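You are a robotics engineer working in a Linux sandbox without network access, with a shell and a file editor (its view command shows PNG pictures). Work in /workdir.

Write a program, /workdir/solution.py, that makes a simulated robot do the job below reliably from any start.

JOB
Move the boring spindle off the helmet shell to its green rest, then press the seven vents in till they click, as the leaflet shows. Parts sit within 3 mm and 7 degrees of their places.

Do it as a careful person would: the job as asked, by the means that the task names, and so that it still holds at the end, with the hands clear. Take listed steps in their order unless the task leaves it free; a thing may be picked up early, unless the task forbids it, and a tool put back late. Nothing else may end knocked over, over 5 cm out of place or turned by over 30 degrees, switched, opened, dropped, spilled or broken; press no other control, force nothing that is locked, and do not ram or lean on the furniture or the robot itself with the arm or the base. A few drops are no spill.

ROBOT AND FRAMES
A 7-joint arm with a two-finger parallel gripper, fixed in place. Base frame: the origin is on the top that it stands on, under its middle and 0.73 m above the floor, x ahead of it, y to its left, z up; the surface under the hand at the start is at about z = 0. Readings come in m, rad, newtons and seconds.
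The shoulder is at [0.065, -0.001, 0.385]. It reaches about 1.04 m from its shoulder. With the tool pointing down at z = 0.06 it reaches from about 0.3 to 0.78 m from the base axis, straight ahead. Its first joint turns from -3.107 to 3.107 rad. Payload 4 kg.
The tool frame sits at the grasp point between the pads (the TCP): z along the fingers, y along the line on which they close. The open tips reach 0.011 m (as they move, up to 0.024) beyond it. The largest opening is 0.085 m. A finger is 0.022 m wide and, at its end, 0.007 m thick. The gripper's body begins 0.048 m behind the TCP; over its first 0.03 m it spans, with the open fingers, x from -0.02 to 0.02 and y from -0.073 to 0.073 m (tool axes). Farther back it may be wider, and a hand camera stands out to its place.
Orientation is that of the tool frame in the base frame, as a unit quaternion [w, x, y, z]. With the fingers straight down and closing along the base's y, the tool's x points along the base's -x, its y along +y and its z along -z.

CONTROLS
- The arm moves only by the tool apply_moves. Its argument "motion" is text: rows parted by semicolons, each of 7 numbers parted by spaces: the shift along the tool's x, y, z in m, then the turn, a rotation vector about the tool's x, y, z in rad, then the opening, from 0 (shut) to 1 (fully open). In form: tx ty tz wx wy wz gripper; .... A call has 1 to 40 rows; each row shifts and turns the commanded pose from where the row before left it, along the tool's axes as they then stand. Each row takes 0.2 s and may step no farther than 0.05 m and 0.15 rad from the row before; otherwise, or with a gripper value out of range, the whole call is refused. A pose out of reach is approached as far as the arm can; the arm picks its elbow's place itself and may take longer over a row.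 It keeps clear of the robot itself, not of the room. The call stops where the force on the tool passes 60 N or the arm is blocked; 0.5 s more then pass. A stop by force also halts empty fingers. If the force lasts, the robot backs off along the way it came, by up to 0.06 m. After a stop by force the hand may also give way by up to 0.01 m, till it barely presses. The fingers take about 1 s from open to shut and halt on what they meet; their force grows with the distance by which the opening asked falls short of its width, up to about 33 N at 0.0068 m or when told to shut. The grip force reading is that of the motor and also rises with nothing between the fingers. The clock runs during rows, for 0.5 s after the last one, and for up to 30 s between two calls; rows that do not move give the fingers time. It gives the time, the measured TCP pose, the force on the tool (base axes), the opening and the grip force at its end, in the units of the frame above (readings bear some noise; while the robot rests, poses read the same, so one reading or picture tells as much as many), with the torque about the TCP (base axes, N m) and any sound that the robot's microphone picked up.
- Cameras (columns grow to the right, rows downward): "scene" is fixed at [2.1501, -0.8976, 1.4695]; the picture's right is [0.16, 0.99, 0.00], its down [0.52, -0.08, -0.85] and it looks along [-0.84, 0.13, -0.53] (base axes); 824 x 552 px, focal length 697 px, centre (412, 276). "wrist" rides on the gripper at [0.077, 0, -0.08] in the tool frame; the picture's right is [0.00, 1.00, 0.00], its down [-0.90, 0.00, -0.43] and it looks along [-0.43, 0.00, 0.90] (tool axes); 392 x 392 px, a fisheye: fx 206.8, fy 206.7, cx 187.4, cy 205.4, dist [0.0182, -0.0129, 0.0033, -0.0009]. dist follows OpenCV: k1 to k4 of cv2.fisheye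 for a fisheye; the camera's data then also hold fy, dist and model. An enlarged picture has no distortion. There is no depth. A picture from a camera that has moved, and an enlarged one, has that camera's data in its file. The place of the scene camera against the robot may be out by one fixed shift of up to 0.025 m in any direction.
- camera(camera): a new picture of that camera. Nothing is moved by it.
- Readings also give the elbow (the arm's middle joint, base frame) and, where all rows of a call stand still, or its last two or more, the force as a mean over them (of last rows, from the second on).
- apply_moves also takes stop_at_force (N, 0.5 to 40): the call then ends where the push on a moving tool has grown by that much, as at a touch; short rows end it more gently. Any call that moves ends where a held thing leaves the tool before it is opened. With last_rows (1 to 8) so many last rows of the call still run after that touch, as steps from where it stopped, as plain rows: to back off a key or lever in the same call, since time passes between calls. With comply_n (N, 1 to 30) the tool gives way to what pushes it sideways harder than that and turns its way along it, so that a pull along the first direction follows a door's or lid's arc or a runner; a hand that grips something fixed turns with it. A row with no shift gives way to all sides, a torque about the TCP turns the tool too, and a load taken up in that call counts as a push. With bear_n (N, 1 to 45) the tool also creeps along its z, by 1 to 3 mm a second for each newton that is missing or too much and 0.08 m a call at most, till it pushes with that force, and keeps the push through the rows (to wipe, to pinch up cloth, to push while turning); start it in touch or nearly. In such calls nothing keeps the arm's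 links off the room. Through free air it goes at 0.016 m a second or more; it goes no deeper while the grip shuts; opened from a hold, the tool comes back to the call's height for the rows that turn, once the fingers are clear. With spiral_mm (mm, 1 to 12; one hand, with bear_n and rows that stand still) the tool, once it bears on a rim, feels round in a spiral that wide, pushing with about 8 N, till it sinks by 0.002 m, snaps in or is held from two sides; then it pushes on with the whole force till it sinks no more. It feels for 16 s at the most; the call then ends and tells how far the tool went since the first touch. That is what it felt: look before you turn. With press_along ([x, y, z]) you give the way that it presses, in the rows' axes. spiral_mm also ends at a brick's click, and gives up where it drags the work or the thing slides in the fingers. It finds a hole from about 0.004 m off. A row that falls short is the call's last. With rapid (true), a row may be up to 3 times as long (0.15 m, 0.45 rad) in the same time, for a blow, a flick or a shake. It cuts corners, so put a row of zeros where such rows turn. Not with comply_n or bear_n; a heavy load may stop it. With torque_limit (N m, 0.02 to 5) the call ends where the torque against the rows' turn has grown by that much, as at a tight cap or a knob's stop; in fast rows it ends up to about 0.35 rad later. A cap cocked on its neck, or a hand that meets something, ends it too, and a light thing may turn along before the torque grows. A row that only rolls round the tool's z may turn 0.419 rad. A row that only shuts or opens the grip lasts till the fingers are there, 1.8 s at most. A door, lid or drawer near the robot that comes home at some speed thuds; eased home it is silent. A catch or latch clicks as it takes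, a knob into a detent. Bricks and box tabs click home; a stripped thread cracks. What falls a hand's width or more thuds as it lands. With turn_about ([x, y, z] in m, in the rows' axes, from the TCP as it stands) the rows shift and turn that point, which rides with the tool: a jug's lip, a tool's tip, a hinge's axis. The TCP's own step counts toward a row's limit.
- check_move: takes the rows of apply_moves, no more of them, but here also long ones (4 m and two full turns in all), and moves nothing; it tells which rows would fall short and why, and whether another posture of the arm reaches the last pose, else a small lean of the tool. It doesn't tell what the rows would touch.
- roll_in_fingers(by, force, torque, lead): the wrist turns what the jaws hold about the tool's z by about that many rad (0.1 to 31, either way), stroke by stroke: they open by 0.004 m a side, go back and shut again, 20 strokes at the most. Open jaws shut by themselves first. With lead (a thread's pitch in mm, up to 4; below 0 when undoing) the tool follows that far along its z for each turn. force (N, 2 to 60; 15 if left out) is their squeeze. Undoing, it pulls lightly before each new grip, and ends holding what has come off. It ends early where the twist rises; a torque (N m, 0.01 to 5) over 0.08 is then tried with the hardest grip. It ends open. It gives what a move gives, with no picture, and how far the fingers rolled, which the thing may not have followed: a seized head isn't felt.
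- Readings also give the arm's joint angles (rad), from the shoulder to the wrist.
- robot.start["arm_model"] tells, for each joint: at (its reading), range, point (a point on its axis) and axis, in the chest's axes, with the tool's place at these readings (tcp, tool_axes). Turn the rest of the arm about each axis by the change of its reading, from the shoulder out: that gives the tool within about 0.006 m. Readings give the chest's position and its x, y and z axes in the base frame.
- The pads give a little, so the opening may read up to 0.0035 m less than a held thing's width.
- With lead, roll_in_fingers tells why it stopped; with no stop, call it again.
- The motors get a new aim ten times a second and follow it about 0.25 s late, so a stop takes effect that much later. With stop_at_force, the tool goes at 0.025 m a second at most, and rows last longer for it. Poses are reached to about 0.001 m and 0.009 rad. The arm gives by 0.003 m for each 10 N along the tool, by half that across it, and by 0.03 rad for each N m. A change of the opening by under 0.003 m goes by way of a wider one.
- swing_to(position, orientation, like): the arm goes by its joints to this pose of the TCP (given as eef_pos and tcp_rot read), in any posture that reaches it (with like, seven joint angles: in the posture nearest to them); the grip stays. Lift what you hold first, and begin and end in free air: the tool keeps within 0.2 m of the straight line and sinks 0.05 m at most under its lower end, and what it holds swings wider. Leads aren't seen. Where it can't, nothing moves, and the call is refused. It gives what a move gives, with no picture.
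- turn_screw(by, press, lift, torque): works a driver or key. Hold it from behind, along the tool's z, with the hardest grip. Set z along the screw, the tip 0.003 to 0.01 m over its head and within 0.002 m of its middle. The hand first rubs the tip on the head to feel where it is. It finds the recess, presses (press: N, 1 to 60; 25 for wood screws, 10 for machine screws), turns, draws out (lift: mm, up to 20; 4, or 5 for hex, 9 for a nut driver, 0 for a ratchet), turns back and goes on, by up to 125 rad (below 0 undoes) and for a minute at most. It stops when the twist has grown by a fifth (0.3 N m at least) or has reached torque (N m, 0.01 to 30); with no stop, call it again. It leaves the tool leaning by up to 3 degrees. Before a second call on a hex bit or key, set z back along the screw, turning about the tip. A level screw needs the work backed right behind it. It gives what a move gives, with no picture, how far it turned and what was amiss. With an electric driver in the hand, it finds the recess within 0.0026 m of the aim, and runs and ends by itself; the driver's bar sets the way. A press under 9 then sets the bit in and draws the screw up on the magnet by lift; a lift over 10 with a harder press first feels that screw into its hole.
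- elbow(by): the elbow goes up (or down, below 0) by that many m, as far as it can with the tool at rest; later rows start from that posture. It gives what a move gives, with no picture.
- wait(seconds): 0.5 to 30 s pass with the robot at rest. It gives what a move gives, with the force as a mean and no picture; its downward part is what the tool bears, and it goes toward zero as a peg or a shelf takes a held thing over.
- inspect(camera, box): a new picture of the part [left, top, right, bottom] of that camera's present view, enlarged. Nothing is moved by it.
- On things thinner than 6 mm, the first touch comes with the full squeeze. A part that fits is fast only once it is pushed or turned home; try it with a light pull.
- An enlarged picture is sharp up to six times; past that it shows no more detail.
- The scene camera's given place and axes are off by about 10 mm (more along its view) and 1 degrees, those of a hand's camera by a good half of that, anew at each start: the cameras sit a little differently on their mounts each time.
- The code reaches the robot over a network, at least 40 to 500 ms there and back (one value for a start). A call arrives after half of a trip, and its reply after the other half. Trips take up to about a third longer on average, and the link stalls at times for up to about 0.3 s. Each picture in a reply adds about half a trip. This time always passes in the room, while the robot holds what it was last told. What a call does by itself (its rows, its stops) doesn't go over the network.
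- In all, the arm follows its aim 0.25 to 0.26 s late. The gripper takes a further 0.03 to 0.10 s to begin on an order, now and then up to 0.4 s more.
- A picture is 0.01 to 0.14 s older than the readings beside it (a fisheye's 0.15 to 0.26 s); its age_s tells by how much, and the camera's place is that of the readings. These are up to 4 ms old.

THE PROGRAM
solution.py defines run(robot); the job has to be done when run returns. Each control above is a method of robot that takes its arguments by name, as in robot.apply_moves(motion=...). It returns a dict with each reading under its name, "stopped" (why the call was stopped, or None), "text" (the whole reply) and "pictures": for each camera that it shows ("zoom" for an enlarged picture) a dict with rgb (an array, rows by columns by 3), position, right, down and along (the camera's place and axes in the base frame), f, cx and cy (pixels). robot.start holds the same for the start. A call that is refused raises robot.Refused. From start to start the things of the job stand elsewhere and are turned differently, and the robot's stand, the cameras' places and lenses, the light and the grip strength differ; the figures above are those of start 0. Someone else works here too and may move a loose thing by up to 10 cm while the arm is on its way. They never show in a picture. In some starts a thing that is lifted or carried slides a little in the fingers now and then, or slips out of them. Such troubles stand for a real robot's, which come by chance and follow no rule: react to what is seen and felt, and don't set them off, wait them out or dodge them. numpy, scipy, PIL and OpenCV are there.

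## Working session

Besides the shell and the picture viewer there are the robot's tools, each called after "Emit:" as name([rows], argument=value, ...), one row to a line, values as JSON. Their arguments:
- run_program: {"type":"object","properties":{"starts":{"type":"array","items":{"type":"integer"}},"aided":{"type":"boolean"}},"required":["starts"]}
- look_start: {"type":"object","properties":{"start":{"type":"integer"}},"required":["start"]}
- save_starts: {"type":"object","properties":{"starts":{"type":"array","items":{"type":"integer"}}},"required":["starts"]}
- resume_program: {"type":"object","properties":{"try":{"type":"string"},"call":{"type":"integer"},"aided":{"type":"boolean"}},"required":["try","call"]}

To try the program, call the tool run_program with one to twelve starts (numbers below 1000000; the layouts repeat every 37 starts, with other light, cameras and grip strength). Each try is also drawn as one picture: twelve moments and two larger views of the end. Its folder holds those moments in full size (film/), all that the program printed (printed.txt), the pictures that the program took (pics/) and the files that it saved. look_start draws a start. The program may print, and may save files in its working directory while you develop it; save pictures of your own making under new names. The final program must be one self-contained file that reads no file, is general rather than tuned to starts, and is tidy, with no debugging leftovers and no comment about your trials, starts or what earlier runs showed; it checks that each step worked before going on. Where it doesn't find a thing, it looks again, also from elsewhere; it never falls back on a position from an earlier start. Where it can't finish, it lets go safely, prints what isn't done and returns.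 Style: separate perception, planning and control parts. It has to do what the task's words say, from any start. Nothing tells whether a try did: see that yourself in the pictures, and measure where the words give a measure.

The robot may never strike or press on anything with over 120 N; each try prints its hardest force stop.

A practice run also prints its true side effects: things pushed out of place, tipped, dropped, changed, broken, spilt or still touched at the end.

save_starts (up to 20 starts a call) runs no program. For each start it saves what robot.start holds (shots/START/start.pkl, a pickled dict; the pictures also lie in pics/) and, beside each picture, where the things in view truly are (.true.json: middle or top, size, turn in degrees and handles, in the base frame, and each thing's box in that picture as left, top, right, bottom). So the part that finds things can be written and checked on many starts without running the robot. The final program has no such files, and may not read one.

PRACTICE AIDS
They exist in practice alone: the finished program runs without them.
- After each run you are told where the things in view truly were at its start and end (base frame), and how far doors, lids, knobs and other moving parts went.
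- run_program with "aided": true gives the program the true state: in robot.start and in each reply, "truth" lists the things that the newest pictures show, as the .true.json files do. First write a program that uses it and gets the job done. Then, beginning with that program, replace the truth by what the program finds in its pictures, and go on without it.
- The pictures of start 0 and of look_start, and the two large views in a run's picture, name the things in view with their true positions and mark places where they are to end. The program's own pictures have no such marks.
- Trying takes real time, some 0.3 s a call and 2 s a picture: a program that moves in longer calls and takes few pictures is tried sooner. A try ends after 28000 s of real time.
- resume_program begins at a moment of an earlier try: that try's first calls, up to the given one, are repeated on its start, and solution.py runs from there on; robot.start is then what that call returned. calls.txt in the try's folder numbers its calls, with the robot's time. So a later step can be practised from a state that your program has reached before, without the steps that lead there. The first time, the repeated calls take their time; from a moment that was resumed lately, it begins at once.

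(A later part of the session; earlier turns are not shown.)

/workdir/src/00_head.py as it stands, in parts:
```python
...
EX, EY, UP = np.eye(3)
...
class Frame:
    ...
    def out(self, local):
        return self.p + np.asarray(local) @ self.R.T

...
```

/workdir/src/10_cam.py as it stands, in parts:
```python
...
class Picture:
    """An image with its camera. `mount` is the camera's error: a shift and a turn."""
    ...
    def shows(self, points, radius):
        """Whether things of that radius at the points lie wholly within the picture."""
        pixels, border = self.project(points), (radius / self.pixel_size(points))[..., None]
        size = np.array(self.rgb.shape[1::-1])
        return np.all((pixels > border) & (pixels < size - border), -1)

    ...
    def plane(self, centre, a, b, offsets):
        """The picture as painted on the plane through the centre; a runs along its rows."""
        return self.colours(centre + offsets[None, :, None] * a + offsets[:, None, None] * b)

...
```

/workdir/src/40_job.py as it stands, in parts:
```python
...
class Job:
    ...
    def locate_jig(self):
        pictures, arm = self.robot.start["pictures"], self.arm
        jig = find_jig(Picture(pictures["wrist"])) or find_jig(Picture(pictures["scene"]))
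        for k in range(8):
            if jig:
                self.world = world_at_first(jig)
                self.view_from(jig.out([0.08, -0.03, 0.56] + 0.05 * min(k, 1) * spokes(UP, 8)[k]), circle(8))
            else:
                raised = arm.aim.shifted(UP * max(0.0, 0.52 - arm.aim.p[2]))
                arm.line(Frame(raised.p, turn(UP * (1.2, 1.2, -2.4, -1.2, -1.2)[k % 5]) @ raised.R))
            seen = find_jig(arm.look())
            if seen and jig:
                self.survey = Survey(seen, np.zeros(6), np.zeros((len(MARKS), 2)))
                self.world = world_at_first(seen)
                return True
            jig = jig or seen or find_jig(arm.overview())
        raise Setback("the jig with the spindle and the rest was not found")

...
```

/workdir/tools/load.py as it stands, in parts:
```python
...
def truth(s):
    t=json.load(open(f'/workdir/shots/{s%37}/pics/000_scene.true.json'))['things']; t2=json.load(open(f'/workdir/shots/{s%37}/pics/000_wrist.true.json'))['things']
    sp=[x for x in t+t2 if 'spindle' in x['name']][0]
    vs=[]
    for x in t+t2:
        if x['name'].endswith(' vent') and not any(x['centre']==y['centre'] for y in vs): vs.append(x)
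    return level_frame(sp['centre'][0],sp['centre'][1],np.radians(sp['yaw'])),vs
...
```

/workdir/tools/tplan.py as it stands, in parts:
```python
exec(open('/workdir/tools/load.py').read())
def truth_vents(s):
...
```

View /workdir/runs/021_start63/film.png

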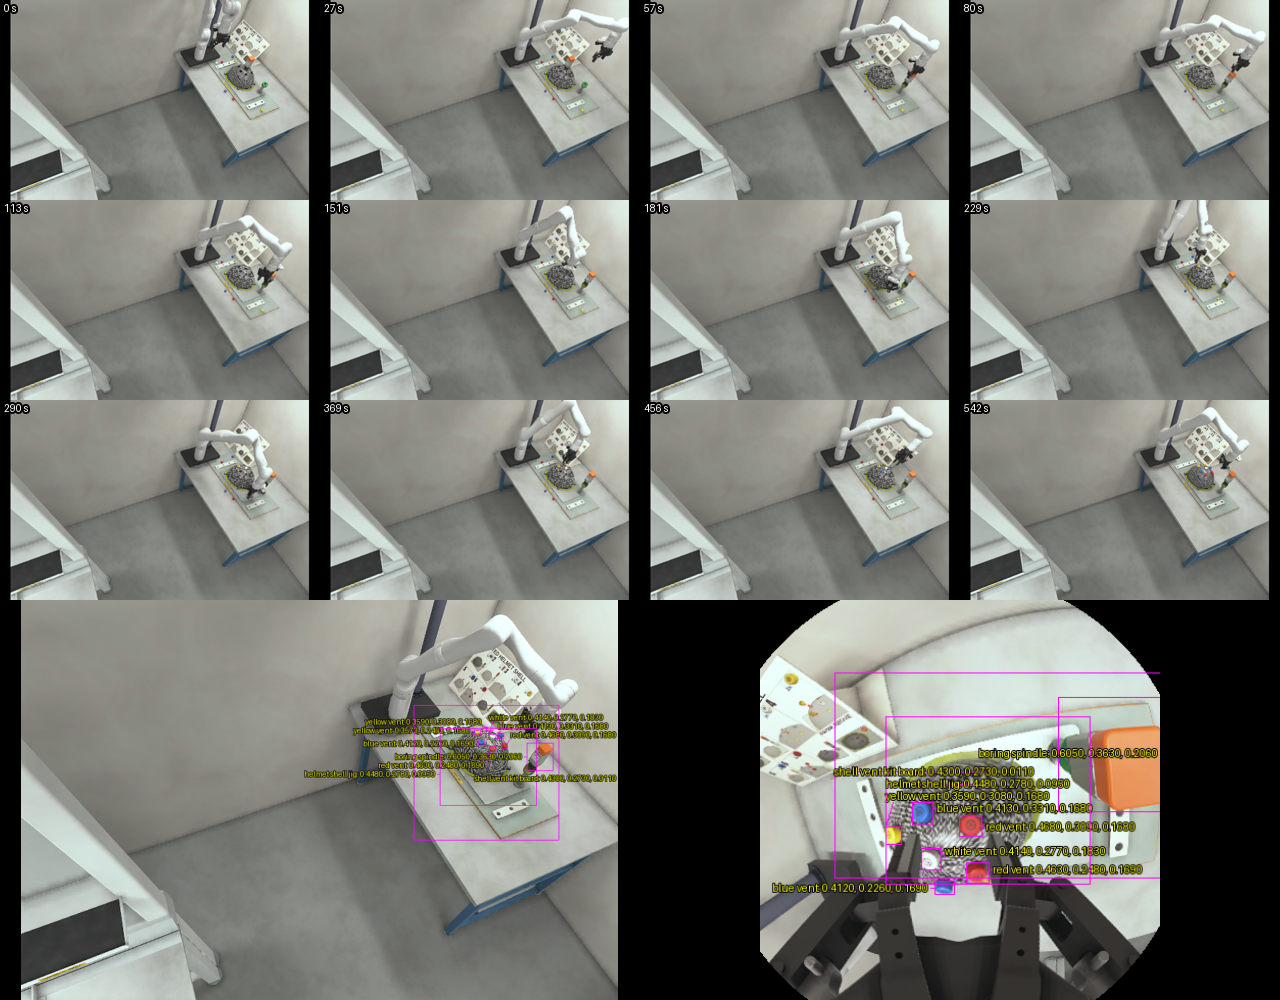

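```bash
cd /workdir && ls shots | wc -l && ls shots/5 shots/5/pics && cat tools/load.py | head -40 && ls view | head -40
```

```text
37
shots/5:
pics
start.pkl

shots/5/pics:
000_scene.json
000_scene.png
000_scene.true.json
000_wrist.json
000_wrist.png
000_wrist.true.json
import sys,pickle,time,json,glob,os
for _f in sorted(glob.glob('/workdir/src/*.py')): exec(compile(open(_f).read(),_f,'exec'))
np.set_printoptions(precision=4,suppress=True,linewidth=170)
from PIL import Image
def ld(f):
    d=json.load(open(f+'.json')); d={k:np.array(v) if isinstance(v,list) else v for k,v in d.items()}; d['rgb']=np.array(Image.open(f+'.png').convert('RGB')); return d
def truth(s):
    t=json.load(open(f'/workdir/shots/{s%37}/pics/000_scene.true.json'))['things']; t2=json.load(open(f'/workdir/shots/{s%37}/pics/000_wrist.true.json'))['things']
    sp=[x for x in t+t2 if 'spindle' in x['name']][0]
    vs=[]
    for x in t+t2:
        if x['name'].endswith(' vent') and not any(x['centre']==y['centre'] for y in vs): vs.append(x)
    return level_frame(sp['centre'][0],sp['centre'][1],np.radians(sp['yaw'])),vs
def yaw_of(f): return np.degrees(np.arctan2(f.R[1,0],f.R[0,0]))
def log(*a): pass
def true_error(*a): return ''
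a.png
b.png
fits.pkl
he8.npy
w0.png
```

```bash
cd /workdir && cat > /tmp/leaf.py <<'E'
exec(open('/workdir/tools/load.py').read())
tiles=[]
for s in range(37):
    jig,_=truth(s)
    st=pickle.load(open(f'/workdir/shots/{s}/start.pkl','rb'))
    best=None
    for name in ('scene','wrist'):
        pic=Picture(st['pictures'][name])
        n=np.array([0,-0.805,0.593]); up=np.array([0,0.593,0.805])
        c=np.array([-0.324,0.268,0.133]); c=c-n*(c@n+0.135)
        C=jig.out(c)
        if pic.shows(C,0.05) and name=='scene' or best is None:
            off=np.linspace(-0.23,0.23,230)
            best=pic.plane(C,jig.R@EX,-(jig.R@up),off)[30:200]
    t=np.ascontiguousarray(best.clip(0,255).astype(np.uint8)); cv2.putText(t,str(s),(2,14),0,0.5,(255,0,255),1); tiles.append(t)
while len(tiles)%7: tiles.append(0*tiles[0])
Image.fromarray(np.concatenate([np.concatenate(tiles[i:i+7],1) for i in range(0,len(tiles),7)])).save('/workdir/view/leaflets.png')
E
python /tmp/leaf.py
```

```text
(no output)
```

View /workdir/view/leaflets.png

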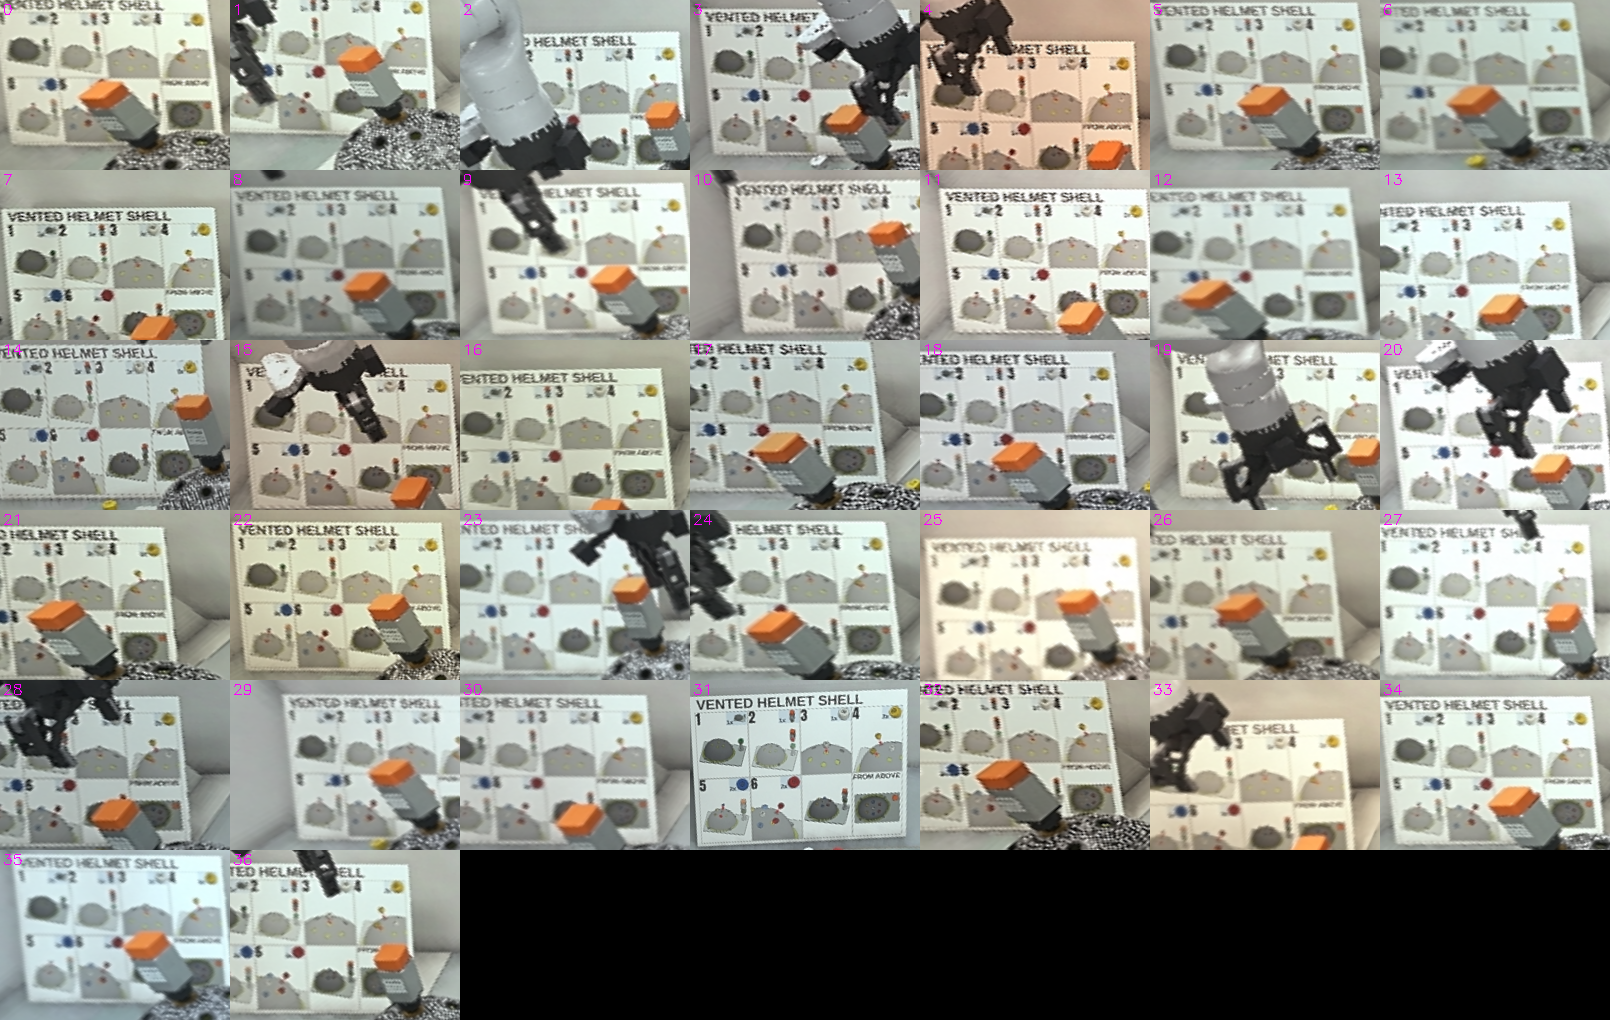

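```bash
cd /workdir && cat > tools/lint.py <<'E'
import ast,glob,re,collections
s=''.join(open(f).read() for f in sorted(glob.glob('/workdir/src/*.py')))
s=''.join(l for l in s.splitlines(True) if not l.rstrip().endswith('#dbg'))
t=ast.parse(s); words=collections.Counter(re.findall(r'\w+',s))
for n in ast.walk(t):
    names=[]
    if isinstance(n,(ast.FunctionDef,ast.ClassDef)): names=[n.name]
    if isinstance(n,(ast.Import,ast.ImportFrom)): names=[a.asname or a.name for a in n.names]
    if isinstance(n,ast.Name) and isinstance(n.ctx,ast.Store): names=[n.id]
    if isinstance(n,ast.Attribute) and isinstance(n.ctx,ast.Store): names=[n.attr]
    for x in names:
        if words[x]<2 and not x.startswith('__'): print('unused',x,n.lineno)
    if isinstance(n,ast.FunctionDef):
        loads={m.id for m in ast.walk(n) if isinstance(m,ast.Name) and isinstance(m.ctx,ast.Load)}
        for a in n.args.args:
            if a.arg not in loads and a.arg!='self': print('unused arg',n.name,a.arg)
        for m in ast.walk(n):
            if isinstance(m,ast.Name) and isinstance(m.ctx,ast.Store) and m.id not in loads and m.id!='_': print('unused local',n.name,m.id)
L=s.splitlines(); print(len(L),'lines; over 100:',sum(len(l)>100 for l in L),'over 110:',sum(len(l)>110 for l in L))
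for i,l in enumerate(L):
    if len(l)>110: print(i+1,len(l),l)
for m in re.finditer(r'\n{4,}',s): print('blank run at',s[:m.start()].count('\n'))
for m in re.finditer(r'[^\n]\n{1,2}(def |class |# ====|@data)',s):
    ln=s[:m.end()].count('\n')
    if not L[ln-1].startswith(('#','@')): print('few blanks at',ln+1,L[ln][:40])
print('no docstring:',[n.name for n in ast.walk(t) if isinstance(n,(ast.FunctionDef,ast.ClassDef)) and not ast.get_docstring(n) and n.end_lineno-n.lineno>9])
E
python tools/lint.py
```

```text
unused run 2169
2179 lines; over 100: 56 over 110: 4
174 111 SHELL_RADII = np.array([127, 129, 120, 111, 107, 112, 123, 132, 134, 138, 128, 115, 106, 104, 105, 114]) / 1000
1286 113         if len(chosen) < count and all(norm(spots[k] - spot) > 0.05 + 0.005 * len(chosen) for spot, _ in chosen):
1426 111     hovers = [station.pose.shifted(HOVER * seat.axis) for station in seat_stations(world, now, held, seat)[:5]]
1474 111                 found += [replace(way, cost=way.cost + unhandy + rolls_to_edge + 2 * prospect) for way in ways]
blank run at 679
few blanks at 17 # ======================================
few blanks at 228 class Picture:
few blanks at 463 def hidden_by_cylinder(points, eye, radi
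few blanks at 857 def beyond(gaps):
few blanks at 1503 class Setback(Exception):
few blanks at 1633 class Job:
no docstring: ['Vent', 'Job', 'run', 'do', 'locate_jig', 'pick_spindle', 'pick', 'press']
```

```bash
cd /workdir && grep -n '.\{101,\}' src/*.py | grep -v '#dbg$' | sed 's/^src\///'
```

```text
00_head.py:174:SHELL_RADII = np.array([127, 129, 120, 111, 107, 112, 123, 132, 134, 138, 128, 115, 106, 104, 105, 114]) / 1000
10_cam.py:26:        return unit(v[..., :2]) * (theta * self._stretch(theta))[..., None] * self.focal + self.middle
10_cam.py:60:        greys = np.r_[samples[(top > 40) & (top < 250) & (samples.min(1) > 0.68 * top)], [(1, 1, 1)]]
10_cam.py:86:HUES = {"red": (-16, 12), "orange": (10, 40), "yellow": (36, 72), "green": (110, 170), "blue": (185, 250)}
11_calib.py:63:    survey to them, within about `spread` of the one before. Returns it and the sightings' misses."""
11_calib.py:85:        return np.r_[np.arctan(misses(x).ravel() / tolerance), 0.3 * wrap(x - before.numbers()) / spread]
11_calib.py:94:# The collars stand proud, which biases the fitted mount; this offsets that for things near the hand.
12_vent.py:155:    """The vent that fits the picture best, within `reach` of the point, starting from these axes."""
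12_vent.py:173:    shares = {colour: has_colour(rgb, colour).mean() for colour in ("white", "yellow", "blue", "red")}
12_vent.py:215:            hole = vent.colour == "white" and any(norm(empty - patch.project(vent.centre)) < 0.012 / step)
13_spindle.py:68:        rays = points[:, None] + unit(eye - points)[:, None] * np.geomspace(0.001, 0.15, 24)[:, None]
13_spindle.py:117:    return max(settled, key=lambda s: s.score - np.mean([view.misfit(s.cap, s.R) for view in views]))
13_spindle.py:156:    x, z, swing = grid(steps(-0.03, 0.03, 0.003), steps(-0.009, 0.03, 0.003), steps(-0.8, 0.8, 0.08)).T
20_plan.py:15:    return beyond([np.hypot(xyz[0] - x, xyz[1] - y) - radius, np.maximum(low - xyz[2], xyz[2] - high)])
20_plan.py:64:                 post_distance(local, *REST_TOP[:2], REST_RADIUS, REST_TOP[2] - REST_DEPTH, REST_TOP[2]),
20_plan.py:131:    R = fore @ turn_about(-UP, q[..., 4]) @ turn_about(EY, q[..., 5]) @ turn_about(UP, np.pi - q[..., 6])
20_plan.py:146:    q[..., 1] = np.arctan2(out, reach[..., 2]) - np.arctan2(ahead, UPPER_ARM + FOREARM * np.cos(bend))
20_plan.py:184:    return np.minimum((hand * np.where(balls[:, 3] < 0.02, 1.6, 1)).min(-1), arm_clearance(world, q))
20_plan.py:201:                       np.outer([-0.05, -0.12], tool.R[:, 2]), chance.normal([0, 0, 0.15], 0.1, (25, 3))]
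20_plan.py:203:    scatter = chance.normal([0, -0.3, 0, -0.1, 0, 0, 0], 0.35, (200, 7)) * np.linspace(0.3, 2, 200)[:, None]
20_plan.py:246:        wanted = np.minimum(0.7 * end_room, end_room) - 0.002 + 0.06 * np.abs(q[:, None] - ends).max(-1)
20_plan.py:253:        hazard = world.hazard(fingertips(tool_at(np.linspace(a, b, 9)[1::2]))).mean(0) if loaded else 0
20_plan.py:297:    gaps = np.min([world.distance(points + t * backs[:, None], ignore) for t in (0, 0.2, 0.5, 1)], 0)
20_plan.py:300:    costs = costs + 0.5 * np.clip(1 - fingers / 0.003, 0, 1) + 2 * np.clip(1 - body / 0.025, 0, 1) ** 2
20_plan.py:337:    """Vantages that look at a point from some height over it, from sides other than the used ones."""
20_plan.py:348:    heights, radii = np.array([(-11, 6), (2, 17), (24, 22), (52, 29), (76, 29), (100, 29), (121, 29)]).T
20_plan.py:374:            holds.append((Spindle((short * UP - height * R[:, 2]) / 1000, R), cost + 1.5 * cap_hidden))
20_plan.py:407:    poses = Frame(np.concatenate([tool.p for tool in tools]), np.concatenate([tool.R for tool in tools]))
20_plan.py:412:        found += stations(world, now, poses, costs + extra, -0.07 * poses.R[..., 2], opening, spindle)
20_plan.py:418:    return sum(3 * ((np.einsum("nij,ij->n", poses.R, pose.R) > 2.85) & (norm(poses.p - pose.p) < 0.02))
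20_plan.py:423:    """Level places of that half size with that much room round them, the handiest first, with costs."""
20_plan.py:431:    unhandy += 10 * world.hazard(spots + 0.06 * UP) - 8 * np.minimum(world.distance(spots + 0.15 * UP), 0.13)
20_plan.py:434:        if len(chosen) < count and all(norm(spots[k] - spot) > 0.05 + 0.005 * len(chosen) for spot, _ in chosen):
20_plan.py:499:    pads = grid([-0.012, 0.012], np.outer([-1, 1], [opening / 2, opening / 2 + 0.009]).ravel(), [0.005])
20_plan.py:505:                (sides, 0.0095, (TOPPLE if vent.axis[2] < -0.5 else SHIFT) + sides[:, 0] ** 2 + endwise),
20_plan.py:540:        found.extend(stations(world, now, poses, costs + 0.7 * (opening == NARROW) + repeats(poses, failed),
20_plan.py:574:    hovers = [station.pose.shifted(HOVER * seat.axis) for station in seat_stations(world, now, held, seat)[:5]]
20_plan.py:582:        found += stations(world, now, poses, costs + 0.5 * rank, entries - over, 0.036, margin=0.004)[:2]
20_plan.py:591:        centre = PAD_CORNERS[int(lean < 0)] + axis * 0.005 if abs(lean) > 0.3 else FINGERS_ALONG * 0.021
20_plan.py:603:    drops = np.maximum(fingertip_lead(held.centre, -R[:, 2]) + 0.025 * roll - vent_height(target.axis), 0)
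20_plan.py:604:    return stations(world, now, Frame(p + np.outer(drops + 0.001, UP), R), 3 * roll + 2e5 * drops ** 2,
20_plan.py:622:                found += [replace(way, cost=way.cost + unhandy + rolls_to_edge + 2 * prospect) for way in ways]
20_plan.py:634:    eyes = eyes[np.all([norm(eyes - eye) > 0.03 for eye in visited] + [world.distance(eyes) > 0.08], 0)]
30_control.py:47:        self.aim, miss, force = goal, goal.local(self.tool.p), np.linalg.norm(reply["contact_force"])
30_control.py:72:        return not self.robot.check_move(motion=self._rows(self.aim, goal, 0.025)).get("would fall short")
40_job.py:56:        load = spindle_balls(self.held) if isinstance(self.held, Spindle) else [(0, 0, PAD_TIP, 0.018)]
40_job.py:64:            if np.abs(now - station.posture).max() < 0.25 and norm(arm.aim.p - station.entry.p) < 0.03:
40_job.py:72:            if there and (np.allclose(station.pose.p, station.entry.p) or arm.can_reach(station.pose)):
40_job.py:104:                self.view_from(jig.out([0.08, -0.03, 0.56] + 0.05 * min(k, 1) * spokes(UP, 8)[k]), circle(8))
40_job.py:117:        """Pictures of the usable marks from the eyes (jig frame), with the hand turned anew each time."""
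40_job.py:213:        seen = settle_spindle([CapView(self.arm.zoom(spindle.centre, 0.09), spindle.centre)], [spindle])
40_job.py:312:                    norm(vent.centre - other.centre) > 0.018 for other in found + self.world.seated):
40_job.py:387:            choices = [(vent, grasp_stations(world, arm.posture, vent, seating, self.failed, anyhow))
40_job.py:427:        cells = world.cells(*(steps(v - 0.04, v + 0.04, 0.01) for v in world.jig.local(vent.centre)[:2]))
40_job.py:447:        return norm(before.centre - self.held.centre) < play and angle(before.axis, self.held.axis) < 0.15
40_job.py:464:            arm.line(arm.aim.shifted(-(short(arm.aim) + depth) * seat.axis), 0.001, stop_at_force=force)
```

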